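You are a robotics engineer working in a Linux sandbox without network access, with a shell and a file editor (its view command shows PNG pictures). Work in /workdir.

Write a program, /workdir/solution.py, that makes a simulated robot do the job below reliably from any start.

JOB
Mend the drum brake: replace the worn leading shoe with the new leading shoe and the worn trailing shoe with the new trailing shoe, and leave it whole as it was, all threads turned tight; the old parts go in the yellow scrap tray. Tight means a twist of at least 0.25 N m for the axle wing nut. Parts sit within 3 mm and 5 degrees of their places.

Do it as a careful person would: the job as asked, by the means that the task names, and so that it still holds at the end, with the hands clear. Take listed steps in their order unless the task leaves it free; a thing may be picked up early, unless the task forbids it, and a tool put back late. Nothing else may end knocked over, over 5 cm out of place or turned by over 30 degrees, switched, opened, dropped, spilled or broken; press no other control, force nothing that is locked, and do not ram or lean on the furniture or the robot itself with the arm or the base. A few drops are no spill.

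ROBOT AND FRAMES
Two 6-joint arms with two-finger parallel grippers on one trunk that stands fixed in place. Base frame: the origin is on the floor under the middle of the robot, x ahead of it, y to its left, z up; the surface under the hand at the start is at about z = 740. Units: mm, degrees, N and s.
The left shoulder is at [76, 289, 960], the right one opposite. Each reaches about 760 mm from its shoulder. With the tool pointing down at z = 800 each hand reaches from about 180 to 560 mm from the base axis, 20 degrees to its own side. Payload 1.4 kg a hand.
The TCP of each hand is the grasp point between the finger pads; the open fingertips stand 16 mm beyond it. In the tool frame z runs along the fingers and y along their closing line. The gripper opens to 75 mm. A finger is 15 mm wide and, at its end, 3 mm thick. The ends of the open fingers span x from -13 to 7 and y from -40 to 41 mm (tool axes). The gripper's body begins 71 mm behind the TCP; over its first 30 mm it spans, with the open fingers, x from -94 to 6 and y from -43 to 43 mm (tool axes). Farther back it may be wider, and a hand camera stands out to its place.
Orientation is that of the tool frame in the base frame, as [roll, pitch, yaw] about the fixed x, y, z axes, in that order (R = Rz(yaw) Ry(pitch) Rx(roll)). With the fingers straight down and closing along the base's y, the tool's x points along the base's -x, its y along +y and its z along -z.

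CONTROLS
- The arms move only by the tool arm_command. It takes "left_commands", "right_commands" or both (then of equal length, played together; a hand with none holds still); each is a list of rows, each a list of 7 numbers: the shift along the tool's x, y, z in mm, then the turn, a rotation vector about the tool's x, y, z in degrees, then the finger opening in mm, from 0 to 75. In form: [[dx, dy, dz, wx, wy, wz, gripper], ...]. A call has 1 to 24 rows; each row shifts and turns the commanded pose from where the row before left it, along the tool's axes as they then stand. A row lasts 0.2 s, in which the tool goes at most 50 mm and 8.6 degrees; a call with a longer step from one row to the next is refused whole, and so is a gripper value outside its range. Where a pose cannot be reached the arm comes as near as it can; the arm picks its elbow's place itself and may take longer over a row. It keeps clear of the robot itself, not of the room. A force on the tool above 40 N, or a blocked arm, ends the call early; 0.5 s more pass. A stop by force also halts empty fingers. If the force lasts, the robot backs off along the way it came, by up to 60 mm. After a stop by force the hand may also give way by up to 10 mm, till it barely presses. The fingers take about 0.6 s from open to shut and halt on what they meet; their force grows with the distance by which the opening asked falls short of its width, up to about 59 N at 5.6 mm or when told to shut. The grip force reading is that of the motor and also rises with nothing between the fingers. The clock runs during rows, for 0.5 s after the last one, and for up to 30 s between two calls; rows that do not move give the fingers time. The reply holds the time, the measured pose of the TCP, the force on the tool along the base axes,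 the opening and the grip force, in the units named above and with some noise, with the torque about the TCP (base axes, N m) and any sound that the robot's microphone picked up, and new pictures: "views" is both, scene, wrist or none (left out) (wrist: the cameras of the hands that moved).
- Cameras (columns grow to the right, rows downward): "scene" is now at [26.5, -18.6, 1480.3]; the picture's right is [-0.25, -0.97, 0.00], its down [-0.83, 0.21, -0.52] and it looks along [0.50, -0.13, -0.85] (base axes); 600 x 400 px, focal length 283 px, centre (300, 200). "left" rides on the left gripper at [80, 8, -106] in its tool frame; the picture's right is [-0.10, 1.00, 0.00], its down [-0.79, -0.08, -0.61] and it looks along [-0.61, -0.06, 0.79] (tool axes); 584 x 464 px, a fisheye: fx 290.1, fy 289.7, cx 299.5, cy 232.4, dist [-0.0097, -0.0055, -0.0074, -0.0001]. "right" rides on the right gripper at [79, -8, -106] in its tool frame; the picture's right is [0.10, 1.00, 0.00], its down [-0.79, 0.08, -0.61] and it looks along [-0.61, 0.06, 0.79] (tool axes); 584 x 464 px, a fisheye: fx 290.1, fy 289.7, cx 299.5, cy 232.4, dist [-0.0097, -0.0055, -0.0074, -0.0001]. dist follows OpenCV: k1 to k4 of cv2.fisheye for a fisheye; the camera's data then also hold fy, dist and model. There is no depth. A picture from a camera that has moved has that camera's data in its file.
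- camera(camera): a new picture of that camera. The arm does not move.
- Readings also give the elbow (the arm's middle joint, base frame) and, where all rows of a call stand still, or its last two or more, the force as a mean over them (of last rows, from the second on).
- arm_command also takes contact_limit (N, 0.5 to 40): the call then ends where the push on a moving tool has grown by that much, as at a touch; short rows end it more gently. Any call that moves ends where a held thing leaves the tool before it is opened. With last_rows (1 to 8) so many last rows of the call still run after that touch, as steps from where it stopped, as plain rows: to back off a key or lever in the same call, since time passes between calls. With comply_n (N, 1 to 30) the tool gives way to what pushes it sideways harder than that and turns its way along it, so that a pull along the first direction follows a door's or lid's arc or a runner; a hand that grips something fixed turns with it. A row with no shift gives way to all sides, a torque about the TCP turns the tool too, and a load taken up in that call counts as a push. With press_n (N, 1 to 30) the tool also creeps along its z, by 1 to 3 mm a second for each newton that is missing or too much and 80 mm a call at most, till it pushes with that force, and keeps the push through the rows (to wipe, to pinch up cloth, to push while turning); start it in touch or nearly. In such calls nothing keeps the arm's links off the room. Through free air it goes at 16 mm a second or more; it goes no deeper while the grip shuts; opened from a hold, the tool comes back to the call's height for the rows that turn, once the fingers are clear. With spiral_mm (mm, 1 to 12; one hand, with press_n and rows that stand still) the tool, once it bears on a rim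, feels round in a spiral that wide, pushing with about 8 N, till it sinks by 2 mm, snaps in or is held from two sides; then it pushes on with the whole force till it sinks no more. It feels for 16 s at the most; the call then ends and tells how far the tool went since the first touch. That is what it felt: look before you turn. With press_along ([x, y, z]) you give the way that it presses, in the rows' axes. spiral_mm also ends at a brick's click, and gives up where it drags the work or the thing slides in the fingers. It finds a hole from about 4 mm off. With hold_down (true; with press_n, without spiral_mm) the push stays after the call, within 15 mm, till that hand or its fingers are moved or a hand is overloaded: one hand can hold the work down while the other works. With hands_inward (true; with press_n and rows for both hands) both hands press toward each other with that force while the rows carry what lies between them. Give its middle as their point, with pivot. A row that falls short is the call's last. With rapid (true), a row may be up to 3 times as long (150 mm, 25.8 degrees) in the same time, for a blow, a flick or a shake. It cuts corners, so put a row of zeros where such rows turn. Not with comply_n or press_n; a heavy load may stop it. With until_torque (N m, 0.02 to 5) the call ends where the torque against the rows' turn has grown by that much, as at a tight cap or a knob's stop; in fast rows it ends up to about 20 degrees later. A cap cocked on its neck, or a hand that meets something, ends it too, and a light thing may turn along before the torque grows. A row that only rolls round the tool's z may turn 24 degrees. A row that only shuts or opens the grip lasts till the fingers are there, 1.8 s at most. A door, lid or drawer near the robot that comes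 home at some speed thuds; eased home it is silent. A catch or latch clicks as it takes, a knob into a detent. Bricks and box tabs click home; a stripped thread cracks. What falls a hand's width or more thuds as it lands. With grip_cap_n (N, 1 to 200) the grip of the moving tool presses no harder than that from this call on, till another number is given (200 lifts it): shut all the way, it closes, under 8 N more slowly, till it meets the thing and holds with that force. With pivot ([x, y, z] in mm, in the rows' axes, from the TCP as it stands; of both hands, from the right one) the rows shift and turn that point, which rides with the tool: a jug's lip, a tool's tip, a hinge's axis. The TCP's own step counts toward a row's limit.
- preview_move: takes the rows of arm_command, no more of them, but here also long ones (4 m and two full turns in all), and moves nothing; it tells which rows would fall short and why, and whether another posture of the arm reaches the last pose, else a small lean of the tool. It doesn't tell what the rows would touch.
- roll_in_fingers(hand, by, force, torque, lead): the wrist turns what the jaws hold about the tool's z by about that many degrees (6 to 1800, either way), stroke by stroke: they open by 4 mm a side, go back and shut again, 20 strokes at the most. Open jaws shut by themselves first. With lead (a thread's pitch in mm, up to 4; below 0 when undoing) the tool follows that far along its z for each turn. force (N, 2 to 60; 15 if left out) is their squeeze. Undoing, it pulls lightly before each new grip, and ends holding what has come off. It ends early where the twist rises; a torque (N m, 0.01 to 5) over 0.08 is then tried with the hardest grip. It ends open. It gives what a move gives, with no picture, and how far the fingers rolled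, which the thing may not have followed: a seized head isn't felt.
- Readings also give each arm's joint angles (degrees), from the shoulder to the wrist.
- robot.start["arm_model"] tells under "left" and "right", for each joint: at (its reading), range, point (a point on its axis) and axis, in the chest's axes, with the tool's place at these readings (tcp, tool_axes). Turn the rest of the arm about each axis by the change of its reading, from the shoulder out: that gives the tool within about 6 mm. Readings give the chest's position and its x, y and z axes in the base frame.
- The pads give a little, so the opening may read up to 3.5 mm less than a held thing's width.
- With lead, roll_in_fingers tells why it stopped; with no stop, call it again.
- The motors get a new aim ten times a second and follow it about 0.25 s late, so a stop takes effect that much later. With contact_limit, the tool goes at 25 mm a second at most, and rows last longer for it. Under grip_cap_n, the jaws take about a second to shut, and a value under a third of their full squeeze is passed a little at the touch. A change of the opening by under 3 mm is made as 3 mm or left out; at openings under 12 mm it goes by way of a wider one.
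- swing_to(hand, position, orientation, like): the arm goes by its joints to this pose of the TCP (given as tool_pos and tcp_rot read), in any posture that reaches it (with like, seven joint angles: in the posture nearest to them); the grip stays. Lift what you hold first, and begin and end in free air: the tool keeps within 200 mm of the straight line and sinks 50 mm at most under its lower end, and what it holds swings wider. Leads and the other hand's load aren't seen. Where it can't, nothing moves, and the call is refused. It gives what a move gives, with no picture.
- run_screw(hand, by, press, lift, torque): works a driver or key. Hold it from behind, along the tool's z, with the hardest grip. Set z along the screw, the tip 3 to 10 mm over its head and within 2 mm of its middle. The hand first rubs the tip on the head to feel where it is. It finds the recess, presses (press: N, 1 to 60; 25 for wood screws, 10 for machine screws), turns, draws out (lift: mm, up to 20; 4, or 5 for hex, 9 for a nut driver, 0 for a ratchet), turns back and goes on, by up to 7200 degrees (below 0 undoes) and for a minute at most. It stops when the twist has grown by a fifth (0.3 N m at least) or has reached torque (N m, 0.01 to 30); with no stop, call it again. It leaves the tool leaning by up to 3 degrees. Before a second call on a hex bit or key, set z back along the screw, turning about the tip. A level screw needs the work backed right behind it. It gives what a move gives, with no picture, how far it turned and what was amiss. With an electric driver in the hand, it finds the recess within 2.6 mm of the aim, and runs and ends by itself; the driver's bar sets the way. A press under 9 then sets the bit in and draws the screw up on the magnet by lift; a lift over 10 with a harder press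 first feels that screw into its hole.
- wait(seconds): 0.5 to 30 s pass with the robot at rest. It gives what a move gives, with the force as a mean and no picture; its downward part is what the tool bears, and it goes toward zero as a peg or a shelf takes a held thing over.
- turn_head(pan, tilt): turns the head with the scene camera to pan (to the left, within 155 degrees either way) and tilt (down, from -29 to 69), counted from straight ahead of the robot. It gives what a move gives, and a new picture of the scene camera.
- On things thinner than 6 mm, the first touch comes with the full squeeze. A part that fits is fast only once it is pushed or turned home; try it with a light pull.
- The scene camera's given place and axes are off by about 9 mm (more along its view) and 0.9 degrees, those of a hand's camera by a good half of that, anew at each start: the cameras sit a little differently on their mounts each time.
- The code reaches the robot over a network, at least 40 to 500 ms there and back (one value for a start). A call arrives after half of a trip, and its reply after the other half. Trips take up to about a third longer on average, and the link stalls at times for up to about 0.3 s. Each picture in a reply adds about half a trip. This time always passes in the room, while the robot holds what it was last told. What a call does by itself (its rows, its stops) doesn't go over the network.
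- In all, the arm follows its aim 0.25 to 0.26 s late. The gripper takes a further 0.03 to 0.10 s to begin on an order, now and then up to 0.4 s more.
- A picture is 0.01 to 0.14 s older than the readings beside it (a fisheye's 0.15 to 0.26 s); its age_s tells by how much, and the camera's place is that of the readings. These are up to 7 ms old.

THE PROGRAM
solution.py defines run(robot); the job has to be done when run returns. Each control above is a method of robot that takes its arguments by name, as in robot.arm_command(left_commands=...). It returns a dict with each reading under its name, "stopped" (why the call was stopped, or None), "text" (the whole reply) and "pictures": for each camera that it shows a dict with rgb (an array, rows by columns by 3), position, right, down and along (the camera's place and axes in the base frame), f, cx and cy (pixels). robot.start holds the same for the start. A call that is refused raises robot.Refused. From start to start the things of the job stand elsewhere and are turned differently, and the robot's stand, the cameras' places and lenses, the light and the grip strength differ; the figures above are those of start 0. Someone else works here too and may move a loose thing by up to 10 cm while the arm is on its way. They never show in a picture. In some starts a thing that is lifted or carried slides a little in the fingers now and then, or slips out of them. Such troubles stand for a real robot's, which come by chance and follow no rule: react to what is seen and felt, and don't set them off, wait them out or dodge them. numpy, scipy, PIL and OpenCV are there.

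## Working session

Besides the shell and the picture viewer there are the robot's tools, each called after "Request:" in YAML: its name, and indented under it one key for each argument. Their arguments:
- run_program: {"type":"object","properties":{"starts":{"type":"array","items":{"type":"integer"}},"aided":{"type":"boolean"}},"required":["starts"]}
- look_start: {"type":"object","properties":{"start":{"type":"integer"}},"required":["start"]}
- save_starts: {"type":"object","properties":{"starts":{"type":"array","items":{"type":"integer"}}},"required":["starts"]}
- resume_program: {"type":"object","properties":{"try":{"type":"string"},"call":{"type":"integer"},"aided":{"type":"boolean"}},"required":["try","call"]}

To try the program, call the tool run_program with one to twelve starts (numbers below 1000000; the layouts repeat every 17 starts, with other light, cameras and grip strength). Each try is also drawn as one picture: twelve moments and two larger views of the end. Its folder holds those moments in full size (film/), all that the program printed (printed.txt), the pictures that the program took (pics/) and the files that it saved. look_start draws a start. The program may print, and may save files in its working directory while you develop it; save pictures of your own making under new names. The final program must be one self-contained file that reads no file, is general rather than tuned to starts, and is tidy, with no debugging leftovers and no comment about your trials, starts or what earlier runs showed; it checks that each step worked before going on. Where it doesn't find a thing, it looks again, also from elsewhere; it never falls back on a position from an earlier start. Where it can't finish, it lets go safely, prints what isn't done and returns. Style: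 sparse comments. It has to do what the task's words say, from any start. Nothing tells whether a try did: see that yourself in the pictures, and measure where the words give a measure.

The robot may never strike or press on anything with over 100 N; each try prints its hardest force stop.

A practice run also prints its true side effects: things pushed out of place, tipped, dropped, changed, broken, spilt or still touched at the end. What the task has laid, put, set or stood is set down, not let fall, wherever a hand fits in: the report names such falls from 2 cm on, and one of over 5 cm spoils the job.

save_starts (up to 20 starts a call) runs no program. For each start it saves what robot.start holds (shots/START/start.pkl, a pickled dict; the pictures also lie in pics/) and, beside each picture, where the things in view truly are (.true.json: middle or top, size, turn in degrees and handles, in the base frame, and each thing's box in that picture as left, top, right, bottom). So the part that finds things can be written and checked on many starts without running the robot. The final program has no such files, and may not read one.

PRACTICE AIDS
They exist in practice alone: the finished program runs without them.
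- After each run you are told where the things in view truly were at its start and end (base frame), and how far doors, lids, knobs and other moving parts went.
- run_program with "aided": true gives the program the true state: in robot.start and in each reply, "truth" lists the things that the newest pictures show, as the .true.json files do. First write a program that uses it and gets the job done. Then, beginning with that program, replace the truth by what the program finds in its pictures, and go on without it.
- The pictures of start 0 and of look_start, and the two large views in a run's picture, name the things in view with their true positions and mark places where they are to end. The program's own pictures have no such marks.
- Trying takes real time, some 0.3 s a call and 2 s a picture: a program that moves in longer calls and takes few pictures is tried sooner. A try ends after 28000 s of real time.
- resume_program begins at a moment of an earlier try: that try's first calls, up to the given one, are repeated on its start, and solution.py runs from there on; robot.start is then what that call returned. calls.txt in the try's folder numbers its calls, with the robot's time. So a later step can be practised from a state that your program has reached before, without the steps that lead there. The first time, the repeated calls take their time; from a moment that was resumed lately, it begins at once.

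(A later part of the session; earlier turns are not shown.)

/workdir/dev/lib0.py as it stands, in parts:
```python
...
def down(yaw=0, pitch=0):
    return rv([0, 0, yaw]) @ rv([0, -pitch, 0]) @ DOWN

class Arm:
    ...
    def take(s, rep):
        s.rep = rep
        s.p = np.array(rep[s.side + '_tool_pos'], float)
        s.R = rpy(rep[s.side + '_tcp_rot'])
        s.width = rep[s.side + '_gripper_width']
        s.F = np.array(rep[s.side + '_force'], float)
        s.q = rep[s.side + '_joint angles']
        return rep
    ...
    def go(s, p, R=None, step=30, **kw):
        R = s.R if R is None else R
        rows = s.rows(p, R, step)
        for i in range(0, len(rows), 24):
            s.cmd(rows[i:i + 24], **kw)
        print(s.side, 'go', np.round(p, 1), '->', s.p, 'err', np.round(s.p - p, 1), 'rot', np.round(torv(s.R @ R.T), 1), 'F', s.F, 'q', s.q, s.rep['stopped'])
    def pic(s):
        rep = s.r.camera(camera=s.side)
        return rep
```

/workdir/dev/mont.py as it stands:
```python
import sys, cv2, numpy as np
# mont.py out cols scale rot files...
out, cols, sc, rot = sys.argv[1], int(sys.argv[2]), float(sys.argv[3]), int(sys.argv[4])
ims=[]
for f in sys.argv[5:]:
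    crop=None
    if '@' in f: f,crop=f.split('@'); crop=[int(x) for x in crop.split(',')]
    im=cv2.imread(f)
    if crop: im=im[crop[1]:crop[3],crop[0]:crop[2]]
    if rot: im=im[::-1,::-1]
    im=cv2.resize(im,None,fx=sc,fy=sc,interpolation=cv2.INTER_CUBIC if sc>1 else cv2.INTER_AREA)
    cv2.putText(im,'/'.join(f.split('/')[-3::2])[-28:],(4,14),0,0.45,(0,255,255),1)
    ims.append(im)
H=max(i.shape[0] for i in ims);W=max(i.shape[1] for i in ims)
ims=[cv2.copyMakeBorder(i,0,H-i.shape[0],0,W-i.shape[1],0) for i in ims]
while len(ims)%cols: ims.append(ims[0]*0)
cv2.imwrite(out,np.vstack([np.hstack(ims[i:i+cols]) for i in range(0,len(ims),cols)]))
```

Request:
run_program:
  starts: [5]
  aided: true

```text
start 5: the program ran to its end; ended at 196 s after 222 calls; force stops 0; side effects: none; picture: runs/004_start5/film.png
truly, at the start (base frame, mm): brake back plate middle [492.0, 64.0, 798.0], turned -85.0 degrees; new leading shoe middle [479.0, 266.0, 758.0], turned -90.0 degrees; new trailing shoe middle [479.0, 349.0, 758.0], turned 90.0 degrees; brake drum middle [492.0, 64.0, 807.0], turned -85.0 degrees; axle wing nut middle [492.0, 64.0, 849.0], turned -85.0 degrees; tray top [536.0, -204.0, 744.0], turned -78.0 degrees; yellow scrap tray middle [536.0, -204.0, 757.0], turned -78.0 degrees; brake parts board middle [549.0, 362.0, 749.0], turned -90.0 degrees
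truly, at the end (base frame, mm): brake back plate middle [492.0, 64.0, 798.0], turned -85.0 degrees; new leading shoe middle [479.0, 266.0, 758.0], turned -90.0 degrees; new trailing shoe middle [479.0, 349.0, 758.0], turned 90.0 degrees; brake drum middle [492.0, 64.0, 807.0], turned -85.0 degrees; axle wing nut middle [492.0, 64.0, 849.0], turned -85.0 degrees; tray top [536.0, -204.0, 744.0], turned -78.0 degrees; brake parts board middle [549.0, 362.0, 749.0], turned -90.0 degrees; yellow scrap tray middle [536.0, -204.0, 757.0], turned -78.0 degrees; drum brake leaflet middle [794.0, -55.0, 873.0], turned -80.0 degrees
-0.05, -0.02, -0.02]
left_gripper_width: 0.0
left_grip_force: 38.8
left_joint angles: [28.0, 25.9, 0.0, 83.7, 60.6, 90.0, -0.2]
left_elbow: [179.1, 236.1, 1196.8]
right_tool_pos: [329.9, -330.6, 1001.4]
right_tcp_rot: [-179.8, 0.1, 179.9]
right_force: [-0.3, -0.7, 0.5]
right_mean force: [-0.28, 0.19, -0.1]
right_moment: [-0.01, 0.0, 0.02]
right_gripper_width: 75.0
right_grip_force: 0.2
right_joint angles: [-5.5, 9.5, 0.0, 89.3, 81.0, 90.2, -5.4]
right_elbow: [123.0, -306.1, 1220.0]
left joints allow a turn about the tool's z of: [120.0, -120.0]
chest position: [0.1, -0.2, 960.2]
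chest axes: [[1.0, 0.0, 0.0], [0.0, 1.0, 0.0], [0.0, 0.0, 1.0]]
head pan, tilt: [2.5, 56.0]
{'stopped': None, 'text': 'left hand would fall short: row 1 (row 1: joint 4 at its end (1 is at the shoulder); short by 54.0 mm and 0.0 degrees; no clear posture reaches the last pose from here; it does with the tool turned by [-7.0, -13.0, 0.0] degrees about the base axes)', 'left hand would fall short': 'row 1 (row 1: joint 4 at its end (1 is at the shoulder); short by 54.0 mm and 0.0 degrees; no clear posture reaches the last pose from here; it does with the tool turned by [-7.0, -13.0, 0.0] degrees about the base axes)', 'truth': [{'name': 'brake back plate', 'centre': [492.0, 64.0, 798.0], 'size': [160.0, 150.0, 116.0], 'yaw': -85.0, 'tilt': 0, 'foot_top_z': [740.0, 856.0]}, {'name': 'new leading shoe', 'centre': [479.0, 266.0, 758.0], 'size': [51.0, 91.0, 18.0], 'yaw': -90.0, 'tilt': 0, 'foot_top_z': [749.0, 767.0]}, {'name': 'new trailing shoe', 'centre': [479.0, 349.0, 758.0], 'size': [51.0, 91.0, 18.0], 'yaw': 90.0, 'tilt': 180, 'foot_top_z': [749.0, 767.0]}, {'name': 'brake drum', 'centre': [492.0, 64.0, 807.0], 'size': [128.0, 128.0, 60.0], 'yaw': -85.0, 'tilt': 0, 'foot_top_z': [777.0, 837.0]}, {'name': 'axle wing nut', 'centre': [492.0, 64.0, 849.0], 'size': [48.0, 19.0, 24.0], 'yaw': -85.0, 'tilt': 0, 'foot_top_z': [837.0, 861.0]}, {'name': 'tray', 'top': [536.0, -204.0, 744.0], 'size': [194.0, 154.0], 'yaw': -78.0}, {'name': 'brake parts board', 'centre': [549.0, 362.0, 749.0], 'size': [300.0, 300.0, 19.0], 'yaw': -90.0, 'tilt': 0, 'foot_top_z': [740.0, 759.0]}, {'name': 'yellow scrap tray', 'centre': [536.0, -204.0, 757.0], 'size': [200.0, 160.0, 35.0], 'yaw': -78.0, 'tilt': 0, 'foot_top_z': [740.0, 775.0]}, {'name': 'drum brake leaflet', 'centre': [794.0, -55.0,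 873.0], 'size': [420.0, 193.0, 265.0], 'yaw': -80.0, 'tilt': 0, 'foot_top_z': [740.0, 1005.0]}], 'pictures': {}}
```

```bash
cd /workdir; head -102 runs/004_start5/printed.txt | sed -e 's/(0, 0, 0)//; s/, 0.0,/,/' | cut -c1-190; ls runs/004_start5/pics/*.png | xargs -n1 basename | tr '\n' ' '
```

```text
right go [ 330 -330 1000] -> [ 329.2 -330.3 1001.8] err [-0.8 -0.3  1.8] rot [-0.4 -0.1 -0.1] F [-2.6 -0.9 -2.2] q [-5.4, 9.3, 89.6, 81.0, 90.4, -5.3] None
left go [430 100 930] -> [427.8 102.2 931. ] err [-2.2  2.2  1. ] rot [0.1 0.3 0.4] F [ 0.2 -0.1  0.8] q [28.2, 34.2, 70.3, 65.8, 90.1, 0.6] None
left go [465  78 880] -> [465.9  78.2 880.2] err [0.9 0.2 0.2] rot [-0.1  0.  -0. ] F [-4.2  1.6 -0.8] q [28.6, 46.7, 60.8, 62.5, 90.0, 0.6] None
[0, 0, 0]  [465.7  77.7 880.6] [465.7  77.7 880.6] [-180.0, 10.1, 151.9] [28.7, 46.6, 60.8, 62.4, 90.1, 0.6] [-2.   0.6  0.5]
[1.5, 0, 0]  [465.9  77.2 881.1] [465.8  77.3 880.8] [-180.0, 10.2, 151.9] [28.7, 46.6, 60.8, 62.3, 90.1, 0.6] [ 0.1 -0.2  0.9]
[1.5, 0, 0]  [464.6  77.4 878.7] [464.6  77.7 878.2] [-180.0, 10.0, 151.9] [28.7, 46.6, 61.4, 62.0, 90.1, 0.6] [ 2.1 -0.2 -0.4]
[1.5, 0, 0]  [463.2  78.7 876.4] [463.   78.7 876.2] [180.0, 9.7, 151.9] [28.7, 46.5, 62.1, 61.8, 90.1, 0.6] [ 2.1 -0.7  0.3]
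[1.5, 0, 0]  [461.6  79.5 875.4] [461.5  79.5 875.2] [180.0, 9.5, 151.9] [28.7, 46.2, 62.9, 61.4, 90.1, 0.6] [ 1.7 -0.6  1.2]
[1.5, 0, 0]  [460.5  79.4 875.6] [460.4  79.8 875.3] [180.0, 9.5, 151.8] [28.8, 45.9, 63.3, 61.3, 90.1, 0.6] [ 1.8 -0.6  0.1]
[1.5, 0, 0]  [458.6  80.9 874.5] [458.6  80.9 874.3] [180.0, 9.5, 151.8] [28.8, 45.3, 64.6, 60.6, 90.1, 0.6] [ 1.2 -1.1 -0.6]
[1.5, 0, 0]  [458.1  81.  874.4] [457.6  81.  874.1] [180.0, 9.5, 151.8] [28.8, 45.1, 65.1, 60.3, 90.1, 0.6] [ 1.5 -1.   0.2]
[1.5, 0, 0]  [456.   82.1 874.3] [456.   82.1 874.2] [180.0, 9.5, 151.8] [28.8, 44.5, 66.0, 59.9, 90.1, 0.6] [ 0.   0.  -0.5]
[-1.5, 0, 0]  [457.   81.5 875.1] [457.1  81.4 875.1] [180.0, 9.8, 151.8] [28.8, 44.5, 65.8, 60.0, 90.1, 0.6] [-0.2  0.1  0.1]
[-1.5, 0, 0]  [460.2  80.1 878.4] [460.2  79.7 878.7] [180.0, 10.4, 151.8] [28.8, 44.7, 64.7, 60.2, 90.1, 0.6] [-1.2  0.7 -0.4]
[-1.5, 0, 0]  [460.9  79.2 879.7] [461.4  79.2 879.4] [-180.0, 10.5, 151.8] [28.8, 44.9, 64.2, 60.4, 90.1, 0.6] [-1.1  2.   0.3]
[-1.5, 0, 0]  [462.2  78.6 879.5] [462.2  78.6 879.6] [-180.0, 10.5, 151.8] [28.8, 45.2, 63.6, 60.8, 90.1, 0.6] [-1.5  0.4  0.6]
[-1.5, 0, 0]  [463.8  77.9 880.2] [463.8  77.8 880.3] [-180.0, 10.4, 151.8] [28.8, 45.7, 62.5, 61.3, 90.1, 0.6] [-2.   0.3 -0.3]
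[-1.5, 0, 0]  [465.3  77.  880.8] [465.4  77.  880.9] [-180.0, 10.5, 151.8] [28.8, 46.2, 61.6, 61.8, 90.1, 0.6] [-1.5  1.2  0.6]
[-1.5, 0, 0]  [466.   76.  880.6] [466.1  76.  880.6] [-180.0, 10.5, 151.8] [28.8, 46.5, 61.2, 61.9, 90.1, 0.6] [-1.3  1.5 -0.3]
[-1.5, 0, 0]  [467.   75.1 880.2] [467.4  75.5 880.7] [180.0, 10.5, 151.8] [28.8, 46.9, 60.3, 62.2, 90.1, 0.6] [-1.   1.1 -0.5]
[-1.5, 0, 0]  [468.8  74.6 881. ] [468.9  74.6 881.2] [180.0, 10.5, 151.8] [28.8, 47.5, 59.3, 62.8, 90.1, 0.6] [-1.5  0.9 -0.6]
[-1.5, 0, 0]  [469.8  74.4 881.2] [469.8  74.4 881. ] [180.0, 10.4, 151.8] [28.8, 47.9, 58.6, 63.2, 90.1, 0.6] [-0.3  0.3 -0.7]
[-1.5, 0, 0]  [471.6  73.3 881.8] [471.7  73.3 881.9] [180.0, 10.5, 151.8] [28.8, 48.3, 57.5, 63.6, 90.1, 0.6] [-1.6  0.4 -0.8]
[-1.5, 0, 0]  [472.3  72.5 881.6] [472.4  72.5 881.7] [-180.0, 10.5, 151.7] [28.9, 48.7, 57.0, 63.8, 90.1, 0.6] [-1.   0.4 -0.1]
[1.5, 0, 0]  [472.5  72.9 881.7] [472.5  72.9 881.6] [-180.0, 10.5, 151.8] [28.8, 48.7, 57.0, 63.8, 90.1, 0.6] [0.3 0.  0.3]
[1.5, 0, 0]  [469.5  74.9 877.6] [469.2  74.6 877.1] [180.0, 9.7, 151.8] [28.8, 48.6, 58.1, 63.5, 90.1, 0.6] [ 1.4 -0.3  0.6]
[1.5, 0, 0]  [468.2  76.7 876.6] [467.4  75.3 876. ] [180.0, 9.6, 151.8] [28.8, 48.2, 59.0, 63.2, 90.1, 0.6] [ 0.5 -1.   0.6]
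[1.5, 0, 0]  [466.6  76.1 876.3] [466.5  76.1 876.2] [180.0, 9.6, 151.8] [28.8, 47.9, 59.6, 62.9, 90.1, 0.6] [ 1.8 -1.6  0.3]
[0, 1.5, 0]  [466.6  77.1 876.2] [466.5  77.1 876.1] [-180.0, 9.5, 151.8] [28.7, 47.8, 59.9, 62.8, 90.1, 0.5] [ 2.1 -0.7 -0.4]
[0, 1.5, 0]  [466.9  78.1 876. ] [466.8  78.  876.1] [-180.0, 9.5, 151.7] [28.6, 47.8, 59.9, 62.8, 90.1, 0.4] [ 1.6 -0.3 -0.1]
[0, 1.5, 0]  [467.4  78.8 876. ] [467.4  78.8 876. ] [-180.0, 9.5, 151.7] [28.5, 47.8, 59.9, 62.8, 90.1, 0.2] [ 2.1 -0.4  0.5]
[0, 1.5, 0]  [467.9  79.9 875.8] [467.9  79.9 875.8] [-180.0, 9.5, 151.7] [28.4, 47.8, 59.9, 62.8, 90.1, 0.1] [ 2.2  0.1 -0.2]
[0, 1.5, 0]  [469.2  82.4 875.9] [469.2  82.4 876. ] [179.9, 9.5, 151.7] [28.1, 47.8, 59.9, 62.8, 90.1, -0.2] [ 0.3 -1.  -1. ]
[0, 1.5, 0]  [469.8  83.  876. ] [469.8  83.  876. ] [179.9, 9.5, 151.7] [28.0, 47.8, 59.9, 62.8, 90.1, -0.3] [ 1.4 -1.3  0.2]
[0, 1.5, 0]  [470.6  84.9 875.9] [470.6  84.8 875.9] [179.9, 9.5, 151.7] [27.8, 47.8, 59.9, 62.8, 90.1, -0.6] [ 0.8 -1.5 -0.6]
[0, 1.5, 0]  [470.9  85.6 876. ] [470.9  85.6 876. ] [179.8, 9.5, 151.7] [27.6, 47.8, 59.9, 62.8, 90.1, -0.7] [ 1.3 -0.6 -0.7]
[0, -1.5, 0]  [470.7  85.2 876. ] [470.7  85.2 876.1] [179.8, 9.5, 151.6] [27.7, 47.7, 59.9, 62.8, 90.1, -0.7] [ 1.8 -0.1  0.2]
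[0, -1.5, 0]  [470.4  84.3 876.5] [470.3  84.3 876.3] [179.8, 9.6, 151.5] [27.8, 47.7, 60.0, 62.7, 90.1, -0.6] [0.7 0.1 0.4]
[0, -1.5, 0]  [469.8  83.5 876. ] [469.9  83.7 876.1] [179.8, 9.6, 151.5] [27.9, 47.7, 60.0, 62.7, 90.1, -0.6] [-0.1 -0.1 -0.7]
[0, -1.5, 0]  [469.4  82.6 876.2] [469.4  82.6 876.3] [179.9, 9.6, 151.5] [28.0, 47.7, 60.0, 62.7, 90.1, -0.5] [-0.2  0.3 -0.7]
[0, -1.5, 0]  [468.8  81.3 876.9] [468.8  81.4 876.4] [179.9, 9.6, 151.5] [28.2, 47.7, 60.0, 62.7, 90.1, -0.3] [ 0.9 -1.2  0.4]
[0, -1.5, 0]  [468.1  79.9 876.5] [468.2  80.  876.4] [179.9, 9.6, 151.5] [28.4, 47.7, 60.0, 62.7, 90.1, -0.1] [ 0.3 -0.5 -0.4]
[0, -1.5, 0]  [467.1  78.1 876.1] [467.2  78.3 876.3] [179.9, 9.7, 151.5] [28.6, 47.6, 60.1, 62.6, 90.1, 0.1] [ 0.5 -0.4 -0.2]
[0, -1.5, 0]  [466.7  77.  876.5] [466.7  77.  876.6] [180.0, 9.7, 151.5] [28.7, 47.6, 60.1, 62.6, 90.1, 0.2] [-0.9  0.  -0.1]
[0, -1.5, 0]  [466.1  75.5 876.7] [466.1  75.6 876.4] [-180.0, 9.7, 151.5] [28.9, 47.6, 60.1, 62.6, 90.1, 0.4] [ 0.1 -1.1 -0.1]
[0, -1.5, 0]  [464.8  73.6 876.3] [464.9  73.6 876.5] [-180.0, 9.7, 151.5] [29.2, 47.6, 60.1, 62.6, 90.1, 0.6] [0.2 0.3 0. ]
[0, -1.5, 0]  [464.4  72.9 876.7] [464.4  72.9 876.7] [-179.9, 9.8, 151.5] [29.3, 47.6, 60.1, 62.6, 90.1, 0.8] [ 0.  0. -1.]
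[0, -1.5, 0]  [463.5  71.4 876.6] [463.6  71.4 876.6] [-179.9, 9.7, 151.5] [29.5, 47.6, 60.1, 62.6, 90.1, 1.0] [-0.3  0.2 -0.5]
[0, 1.5, 0]  [463.8  71.9 876.7] [463.8  71.8 876.7] [-179.9, 9.8, 151.5] [29.4, 47.6, 60.1, 62.6, 90.1, 0.9] [ 0.7  0.5 -0.6]
[0, 1.5, 0]  [464.8  73.4 876.6] [464.4  72.7 876.9] [-179.9, 9.8, 151.7] [29.3, 47.6, 60.1, 62.6, 90.1, 0.9] [ 0.1 -0.5 -0.4]
[0, 1.5, 0]  [464.7  73.2 876.9] [464.8  73.2 876.9] [-179.9, 9.8, 151.7] [29.2, 47.6, 60.1, 62.6, 90.1, 0.9] [-0.2 -0.2  0.4]
[0, 1.5, 0]  [465.2  74.2 876.9] [465.2  74.2 876.9] [-179.9, 9.8, 151.7] [29.1, 47.6, 60.1, 62.6, 90.1, 0.8] [-0.2 -0.7 -0.7]
[0, 0, 1.5]  [465.3  74.3 876.8] [465.3  74.3 876.8] [-179.9, 9.8, 151.7] [29.1, 47.6, 60.1, 62.6, 90.1, 0.7] [ 0.  -1.1  0.6]
[0, 0, 1.5]  [466.2  74.  876.5] [466.2  74.  876.6] [-179.9, 9.9, 151.7] [29.0, 47.6, 60.1, 62.4, 90.1, 0.7] [ 0.  -0.4  0.2]
[0, 0, 1.5]  [466.6  73.8 876.4] [466.6  73.9 876.4] [-179.9, 10.1, 151.7] [29.0, 47.6, 60.1, 62.1, 90.1, 0.7] [ 0.  -1.1 -0.6]
[0, 0, 1.5]  [467.3  73.6 875.1] [467.   73.5 874.7] [-179.9, 10.2, 151.7] [29.0, 47.6, 60.5, 61.7, 90.1, 0.7] [ 0.4 -0.4  0.2]
[0, 0, 1.5]  [467.3  73.9 874. ] [467.3  73.9 874. ] [-179.9, 10.3, 151.7] [29.0, 47.6, 60.6, 61.5, 90.1, 0.7] [ 0.4 -0.4 -0.1]
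[0, 0, 1.5]  [467.7  73.5 873.6] [467.7  73.6 873.6] [-179.9, 10.4, 151.7] [29.0, 47.6, 60.7, 61.3, 90.1, 0.7] [0.2 0.1 0.8]
[0, 0, 1.5]  [468.3  73.3 872.2] [468.3  73.3 872.2] [-179.9, 10.4, 151.7] [29.0, 47.8, 60.7, 61.2, 90.1, 0.7] [ 0.3 -0.2  0. ]
[0, 0, 1.5]  [468.1  73.  870.7] [468.1  73.  870.7] [-179.9, 10.4, 151.7] [29.0, 47.8, 61.0, 60.8, 90.1, 0.7] [ 0.4  0.1 -0.2]
[0, 0, -1.5]  [468.2  73.1 871. ] [468.1  73.2 870.6] [-179.9, 10.3, 151.7] [29.0, 47.8, 61.0, 60.8, 90.1, 0.7] [-0.4  0.2  0.1]
[0, 0, -1.5]  [467.8  73.2 870.4] [467.7  73.8 870.6] [-180.0, 10.3, 151.7] [29.0, 47.8, 61.0, 60.9, 90.1, 0.6] [-0.6 -0.8 -0.5]
[0, 0, -1.5]  [467.4  74.2 870.9] [467.4  74.1 870.9] [180.0, 10.1, 151.7] [29.0, 47.8, 61.0, 61.1, 90.1, 0.6] [-0.9  0.7 -1.1]
[0, 0, -1.5]  [467.2  74.2 871.1] [467.2  74.2 871. ] [180.0, 10.1, 151.7] [29.0, 47.8, 61.0, 61.2, 90.1, 0.6] [ 0.2 -0.2 -0.2]
[0, 0, -1.5]  [467.5  74.5 872.2] [467.5  74.5 872.3] [180.0, 10.0, 151.7] [28.9, 47.8, 60.6, 61.5, 90.1, 0.6] [-0.6  0.1 -0.3]
[0, 0, -1.5]  [467.2  74.6 872.5] [467.2  74.6 872.4] [180.0, 10.0, 151.7] [28.9, 47.8, 60.6, 61.6, 90.1, 0.6] [-1.5 -0.9 -0.3]
[0, 0, -1.5]  [466.4  75.1 873.3] [466.4  74.9 873.6] [180.0, 9.8, 151.7] [28.9, 47.8, 60.4, 62.1, 90.1, 0.6] [-1.7  0.4 -0.2]
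[0, 0, -1.5]  [466.5  75.3 875. ] [466.3  74.8 874.5] [180.0, 9.8, 151.7] [29.0, 47.8, 60.2, 62.3, 90.1, 0.6] [0.1 0.1 0. ]
[0, 0, -1.5]  [466.   75.3 874.6] [466.   75.3 874.7] [180.0, 9.7, 151.7] [28.9, 47.8, 60.1, 62.4, 90.1, 0.6] [-1.  -0.1 -0.7]
[0, 0, -1.5]  [465.7  75.3 876.7] [465.8  75.2 876.7] [180.0, 9.6, 151.7] [28.9, 47.8, 59.7, 62.9, 90.1, 0.6] [ 0.1  0.1 -0.7]
[0, 0, -1.5]  [465.2  75.5 878.6] [465.3  75.6 878.5] [180.0, 9.6, 151.7] [28.9, 47.5, 59.7, 63.1, 90.1, 0.6] [-0.2 -0.4 -0.1]
[0, 0, -1.5]  [465.1  75.6 879.2] [465.1  75.6 879.3] [180.0, 9.6, 151.7] [29.0, 47.5, 59.6, 63.3, 90.1, 0.6] [-0.3 -0.7 -1.4]
[0, 0, 1.5]  [465.9  76.5 878.9] [465.7  76.  879.2] [180.0, 9.6, 151.7] [28.9, 47.5, 59.6, 63.3, 90.1, 0.6] [-0.1 -0.2 -0.4]
[0, 0, 1.5]  [465.6  75.5 878.9] [465.6  75.5 879.1] [-180.0, 9.7, 151.7] [28.9, 47.5, 59.6, 63.2, 90.1, 0.6] [ 0.1 -0.3 -0.3]
[0, 0, 1.5]  [465.7  75.3 878.3] [465.7  75.3 878.3] [-180.0, 9.7, 151.7] [28.9, 47.5, 59.8, 63.0, 90.1, 0.6] [ 0.7 -1.6 -0.3]
[0, 0, 1.5]  [465.8  74.8 878.5] [465.9  75.1 878.3] [180.0, 9.8, 151.7] [29.0, 47.5, 59.8, 62.9, 90.1, 0.6] [ 0.6 -0.3  0.6]
[0, 0, 0] [0, 0, 1.0] [465.8  75.  876.9] [465.8  75.  876.9] [179.9, 9.8, 150.8] [29.0, 47.5, 60.2, 62.5, 90.1, -0.2] [ 0.3  0.1 -0.4]
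[0, 0, 0] [0, 0, 1.0] [466.   75.2 877. ] [466.   75.2 877. ] [179.8, 9.9, 150.0] [29.1, 47.5, 60.2, 62.5, 90.1, -0.9] [ 0.7 -0.8 -0.3]
[0, 0, 0] [0, 0, 1.0] [466.1  75.4 877. ] [466.1  75.4 877. ] [179.6, 9.9, 149.0] [29.1, 47.5, 60.2, 62.5, 90.1, -1.8] [ 0.8 -0.5 -0.5]
[0, 0, 0] [0, 0, 1.0] [466.3  75.8 876.7] [466.3  75.6 877. ] [179.4, 9.9, 147.8] [29.2, 47.5, 60.2, 62.5, 90.1, -3.0] [0.5 0.2 0.4]
[0, 0, 0] [0, 0, 1.0] [466.4  75.7 877. ] [466.4  75.7 877. ] [179.3, 9.9, 147.1] [29.3, 47.5, 60.2, 62.5, 90.1, -3.6] [ 0.   0.5 -0.7]
[0, 0, 0] [0, 0, 1.0] [466.6  75.9 877.1] [466.6  75.9 877.1] [179.1, 9.8, 146.0] [29.3, 47.5, 60.2, 62.5, 90.1, -4.6] [ 0.5  0.  -0.4]
[0, 0, 0] [0, 0, -1.0] [466.5  76.  876.8] [466.4  76.  876.6] [179.1, 9.8, 146.4] [29.3, 47.5, 60.4, 62.3, 90.2, -4.2] [ 1.7 -0.3  0.1]
[0, 0, 0] [0, 0, -1.0] [466.8  76.2 878.2] [466.9  76.3 878.3] [179.3, 9.9, 147.3] [29.2, 47.5, 59.9, 62.7, 90.1, -3.5] [-1.   0.2  0.1]
[0, 0, 0] [0, 0, -1.0] [466.5  75.5 877.4] [466.4  75.5 877.2] [179.4, 10.0, 148.4] [29.2, 47.4, 60.3, 62.3, 90.1, -2.4] [ 2.4 -0.9  0.7]
[0, 0, 0] [0, 0, -1.0] [466.4  75.4 876.8] [466.6  75.7 877.2] [179.6, 10.0, 149.2] [29.1, 47.4, 60.3, 62.3, 90.1, -1.7] [ 0.6 -0.1  0.2]
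[0, 0, 0] [0, 0, -1.0] [465.7  75.5 877.4] [466.   76.  877.5] [179.8, 9.8, 150.2] [29.0, 47.4, 60.2, 62.6, 90.0, -0.8] [-0.1  0.1  0.2]
[0, 0, 0] [0, 0, -1.0] [465.4  75.  876.6] [465.6  75.2 876.8] [-180.0, 10.0, 151.3] [29.0, 47.2, 60.7, 62.1, 90.0, 0.3] [-0.5  0.2  0.7]
[0, 0, 0] [0, 0, -1.0] [466.4  74.9 879.4] [466.3  75.  879.1] [-179.7, 10.1, 152.2] [28.8, 47.2, 60.2, 62.5, 89.9, 1.1] [-0.9  0.3  0.2]
[0, 0, 0] [0, 0, -1.0] [466.5  74.8 879.7] [466.3  74.5 879.6] [-179.6, 10.2, 153.3] [28.8, 47.2, 60.1, 62.5, 90.0, 2.1] [-1.   0.2 -0.5]
[0, 0, 0] [0, 0, -1.0] [465.9  74.6 878.2] [465.9  74.5 878.4] [-179.5, 10.1, 154.1] [28.8, 47.2, 60.3, 62.4, 90.0, 2.8] [-1.   0.6  0.1]
[0, 0, 0] [0, 0, -1.0] [465.5  74.2 878.5] [465.5  74.2 878.5] [-179.3, 10.0, 155.2] [28.8, 47.2, 60.3, 62.5, 90.0, 3.9] [-0.7  0.3  0.5]
[0, 0, 0] [0, 0, 1.0] [466.4  73.7 878.6] [466.4  73.8 878.5] [-179.4, 10.3, 154.6] [28.8, 47.2, 60.3, 62.2, 90.0, 3.4] [ 0.   0.1 -0.6]
[0, 0, 0] [0, 0, 1.0] [466.4  74.6 879. ] [466.4  74.6 878.8] [-179.5, 10.2, 153.7] [28.8, 47.2, 60.2, 62.4, 89.9, 2.4] [-1.   0.5  0.2]
[0, 0, 0] [0, 0, 1.0] [466.8  75.1 878.8] [466.6  74.7 878.8] [-179.7, 10.2, 152.7] [28.8, 47.2, 60.2, 62.4, 89.9, 1.5] [0.2 0.1 0.2]
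[0, 0, 0] [0, 0, 1.0] [466.9  75.8 878.6] [466.8  75.1 878.8] [-179.8, 10.2, 151.9] [28.8, 47.2, 60.2, 62.4, 89.9, 0.7] [-1.  -0.4 -0.9]
left go [400 120 930] -> [400.5 118.9 928.3] err [ 0.5 -1.1 -1.7] rot [-0.1  0.  -0.1] F [ 2.2 -1.4  0. ] q [28.0, 26.1, 83.3, 60.6, 89.9, -0.1] None
50 50.0 [400.4 118.6 928.1] 0.0
25 25.0 [399.8 119.5 927.5] 0.1
10 10.0 [399.3 119.7 927.7] 0.0
0 0.0 [399.1 119.8 927.6] 38.8
t: 195.4
000_left.png 000_right.png 000_scene.png 007_left.png 069_left.png 074_left.png 080_left.png 086_left.png 091_left.png 097_left.png 103_left.png 108_left.png 114_left.png 120_left.png 125_left.png 131_left.png 191_left.png 197_left.png 202_left.png 208_left.png 213_left.png 218_left.png 224_left.png 229_left.png 235_left.png 240_left.png 243_left.png 245_left.png 248_left.png 250_left.png 
```

```bash
cd /workdir; P=runs/004_start5/pics; python3 dev/mont.py /tmp/m.png 3 1.1 0 $P/{007,240,243,245,248,250}_left.png
```

```text
(no output)
```

View /tmp/m.png

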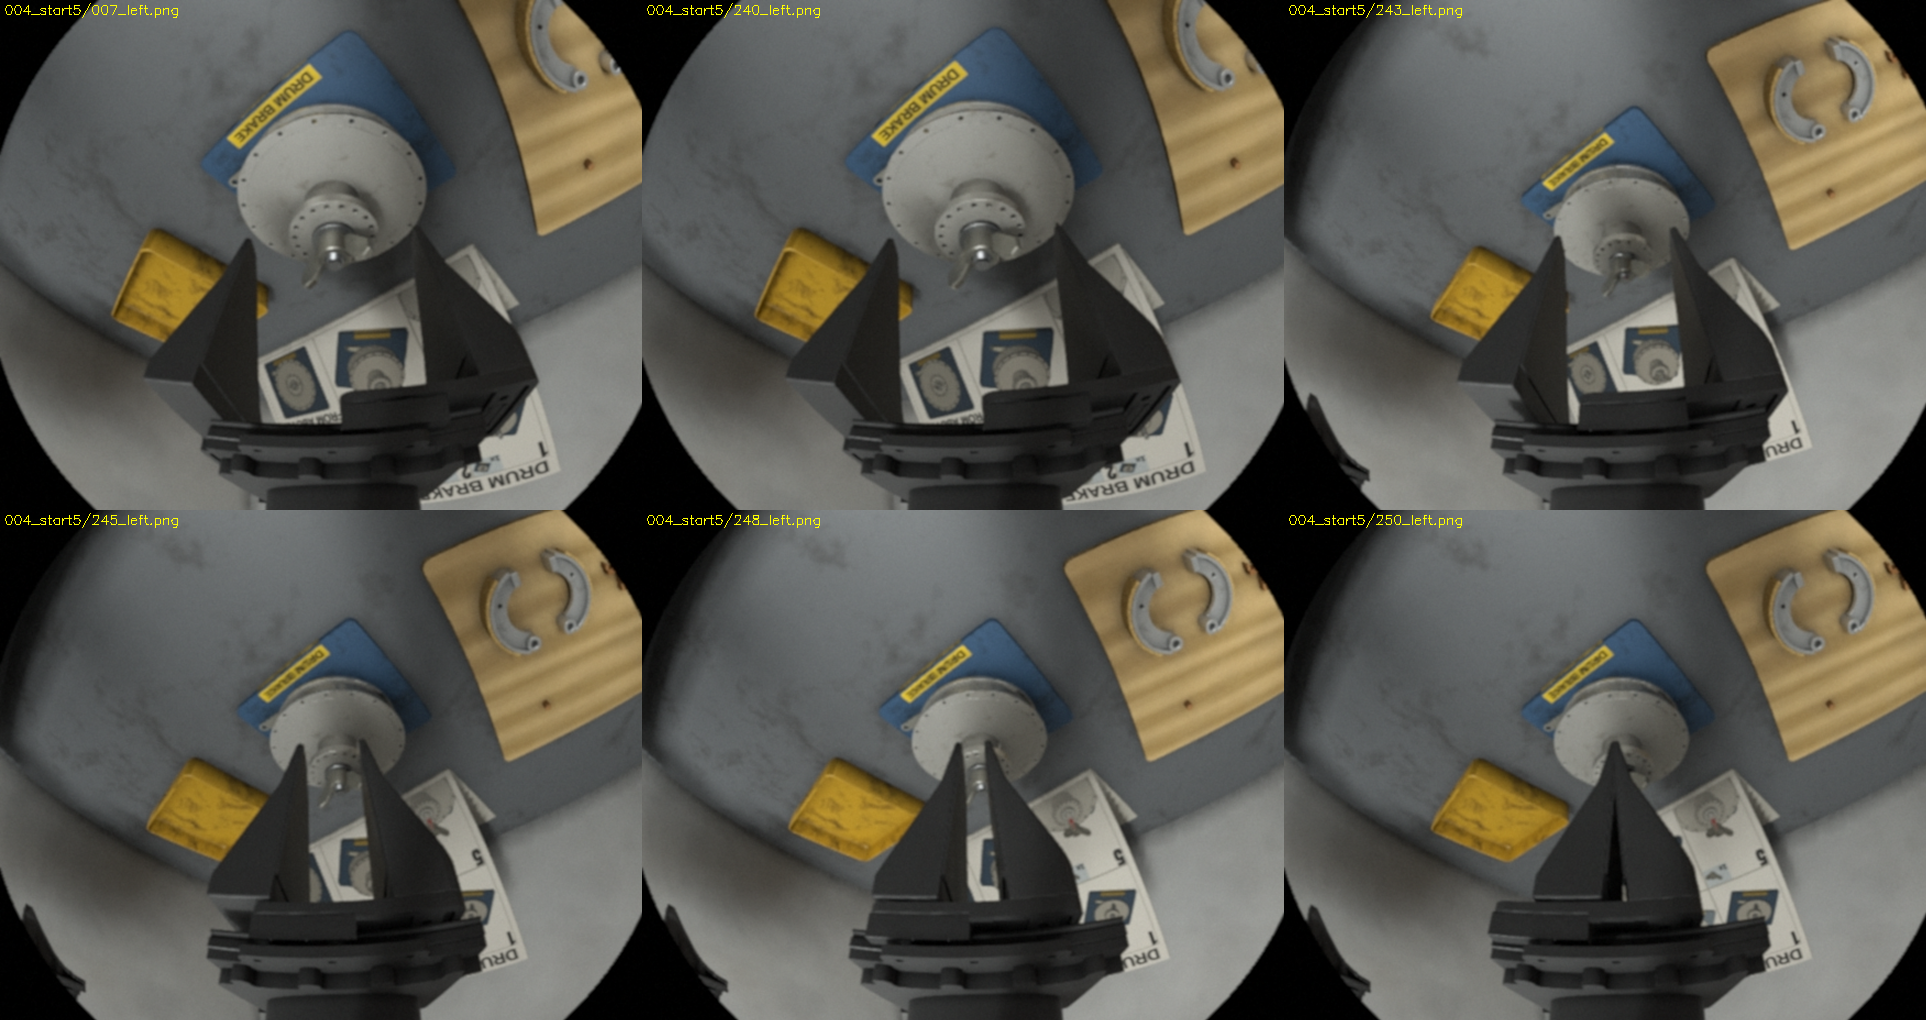

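```bash
cd /workdir; cat dev/lib0.py > solution.py; cat >> solution.py <<'EOF'

def run(robot):
    L, R = Arm(robot, 'left'), Arm(robot, 'right')
    R.go([330, -330, 1000], down(0))
    def view(target, yaw, pitch, back, up=0):
        Rt = down(yaw, pitch)
        cam = np.array([79.5, 8, -107]); d = np.array([-0.61 + up, -0.06, 0.79]); d /= np.linalg.norm(d)
        p = np.array(target) - Rt @ (cam + d * back)
        L.go(p, Rt); L.take(robot.wait(seconds=0.6)); L.pic()
    B = [521, 19, 800]
    L.go([400, 100, 950], down(-20, 15))
    view(B, -30, 15, 230, 0.3)
    view(B, 0, 20, 230, 0.3)
    view(B, -60, 20, 230, 0.3)
    view(B, -30, 40, 230, 0.3)
    view(B, -30, 55, 240, 0.3)
    view(B, 10, 50, 240, 0.3)
    view(B, -70, 50, 240, 0.3)
    L.go([420, 200, 930], down(0, 10))
    S = [475, 237, 758]
    view(S, 0, 0, 170, 0.4)
    view(S, 0, 0, 170, 0.7)
    view(S, 0, 30, 170, 0.4)
    view(S, 0, 50, 180, 0.4)
    view(S, 60, 20, 170, 0.4)
    view(S, 100, 0, 170, 0.4)
    view(S, 0, 0, 190, 0.4)
    view(S, -60, 30, 170, 0.4)
    view(S, -100, 0, 170, 0.4)
    C = [470, 385, 755]
    view(C, 0, 0, 170, 0.4)
    view(C, 0, 40, 170, 0.4)
    view(C, 70, 30, 170, 0.4)
    view(C, -70, 30, 170, 0.4)
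    view([620, 220, 755], 0, 30, 170, 0.4)
    view([545, 292, 755], 0, 15, 330, 0.3)
    L.go([330, 330, 1000], down(0, 0))
    robot.camera(camera='scene')
EOF
```

```text
(no output)
```

Request:
run_program:
  starts: [1]

```text
start 1: the program ran to its end; ended at 87 s after 71 calls; force stops 0; side effects: none; picture: runs/005_start1/film.png
truly, at the start (base frame, mm): brake back plate middle [521.0, 19.0, 798.0], turned -84.0 degrees; new leading shoe middle [475.0, 196.0, 758.0], turned -90.0 degrees; new trailing shoe middle [475.0, 278.0, 758.0], turned 90.0 degrees; brake drum middle [521.0, 19.0, 807.0], turned -84.0 degrees; axle wing nut middle [521.0, 19.0, 849.0], turned -84.0 degrees; tray top [480.0, -281.0, 744.0], turned -68.0 degrees; yellow scrap tray middle [480.0, -281.0, 757.0], turned -68.0 degrees; brake parts board middle [545.0, 292.0, 749.0], turned -90.0 degrees
truly, at the end (base frame, mm): brake back plate middle [521.0, 19.0, 798.0], turned -84.0 degrees; new leading shoe middle [475.0, 196.0, 758.0], turned -90.0 degrees; new trailing shoe middle [475.0, 278.0, 758.0], turned 90.0 degrees; brake drum middle [521.0, 19.0, 807.0], turned -84.0 degrees; axle wing nut middle [521.0, 19.0, 849.0], turned -84.0 degrees; tray top [480.0, -281.0, 744.0], turned -68.0 degrees; yellow scrap tray middle [480.0, -281.0, 757.0], turned -68.0 degrees; brake parts board middle [545.0, 292.0, 749.0], turned -90.0 degrees
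2 -0.2 -1.9] rot [0.7 0.  0.3] F [-0.7 -1.2  1.2] q [7.0, 59.9, 0.0, 52.8, 67.4, 90.7, 7.3] None
left go [573.7 241.8 819.4] -> [530.4 243.1 802.7] err [-43.3   1.3 -16.7] rot [0.7 2.9 0.4] F [-0.6 -0.9 -0.3] q [6.4, 79.6, 0.0, 16.7, 86.6, 90.3, 6.8] None
left go [477.7 241.4 825.2] -> [486.1 242.8 842.8] err [ 8.4  1.4 17.6] rot [-1.  -2.9 -0.3] F [-0.5  0.6  0.7] q [8.3, 23.0, 0.0, 113.0, 11.2, 93.4, 7.2] None
left go [445.5 242.2 826.3] -> [449.6 241.2 825.7] err [ 4.1 -1.  -0.6] rot [ 0.1  0.2 -0.1] F [ 3.1  0.4 -2.1] q [11.4, 14.8, 0.0, 141.6, -25.7, 98.7, 7.2] None
left go [478.3 251.6 823.7] -> [477.7 250.2 826.5] err [-0.6 -1.4  2.8] rot [ 0.4 -0.5 -0. ] F [-4.2  1.5  0.3] q [8.9, 35.5, 0.0, 92.6, 43.9, 109.0, 67.6] None
left go [464.4 271.6 814.9] -> [463.3 272.2 811. ] err [-1.1  0.6 -3.9] rot [-0.2  0.6 -0.2] F [ 0.4 -1.3  0.1] q [-2.3, 36.5, 0.0, 95.9, 48.1, 89.9, 97.5] None
left go [505.8 242.9 834.1] -> [508.4 243.7 838.9] err [2.6 0.8 4.8] rot [-0.2 -0.6  0.7] F [ 3.3 -0.9 -1.4] q [6.5, 57.2, 0.0, 51.8, 70.4, 89.9, 7.2] None
left go [480.2 236.9 825.2] -> [478.6 234.6 820.5] err [-1.6 -2.3 -4.7] rot [ 0.3  1.  -0.2] F [ 3.9 -1.1 -0.6] q [3.9, 32.0, 0.0, 101.7, 29.5, 65.6, -52.5] None
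left go [473.1 200.8 814.9] -> [472.9 202.3 819.6] err [-0.2  1.5  4.7] rot [-0.7 -1.   0.1] F [-1.2  0.6  0.2] q [19.1, 40.8, 0.0, 86.2, 51.8, 89.7, -80.8] None
left go [505.9 389.4 811.9] -> [507.7 387.4 814.7] err [ 1.8 -2.   2.8] rot [ 0.6 -0.  -0.7] F [-4.9 -1.1  0.3] q [-9.8, 60.3, 0.0, 51.6, 68.0, 90.6, -10.5] None
left go [461.  389.4 821.7] -> [459.  388.6 816.8] err [-2.  -0.8 -4.9] rot [0.2 0.7 0.3] F [ 1.7  0.3 -0.5] q [-15.0, 20.5, 0.0, 127.5, -6.5, 80.9, -11.5] None
left go [466.7 389.1 822.2] -> [468.  392.9 826.2] err [1.3 3.8 4. ] rot [-0.3 -0.7  0. ] F [-3.7  0.4  0.3] q [-7.5, 30.6, 0.0, 102.5, 31.4, 116.1, 59.2] None
left go [475.1 384.  822.2] -> [474.8 382.5 822.5] err [-0.3 -1.5  0.3] rot [0.2 0.3 0.3] F [-1.6 -1.6  0.1] q [-17.2, 39.1, 0.0, 88.5, 50.9, 60.3, -86.6] None
left go [622.7 224.4 822.2] -> [620.2 223.  824.7] err [-2.5 -1.4  2.5] rot [-0.4 -0.2 -0.5] F [-5.3  1.7  0. ] q [8.3, 55.3, 0.0, 61.2, 33.5, 93.6, 7.1] None
left go [454.  307.3 937.1] -> [458.1 306.8 933.4] err [ 4.1 -0.5 -3.7] rot [ 0.5 -0.1  0.5] F [2.2 0.3 0.1] q [-0.8, 23.9, 0.0, 85.4, 55.6, 90.4, -0.4] None
left go [ 330  330 1000] -> [ 329.5  331.6 1001.1] err [-0.5  1.6  1.1] rot [-0.3  0.  -0.4] F [-1.  -0.6 -1.5] q [-5.9, 9.6, 0.0, 89.4, 81.0, 89.7, -6.3] None
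```

```bash
cd /workdir; F=(runs/005_start1/pics/*_left.png); python3 dev/mont.py /tmp/m.png 4 0.85 1 ${F[@]:1:12}; python3 dev/mont.py /tmp/m2.png 4 0.85 1 ${F[@]:13:12}
```

```text
(no output)
```

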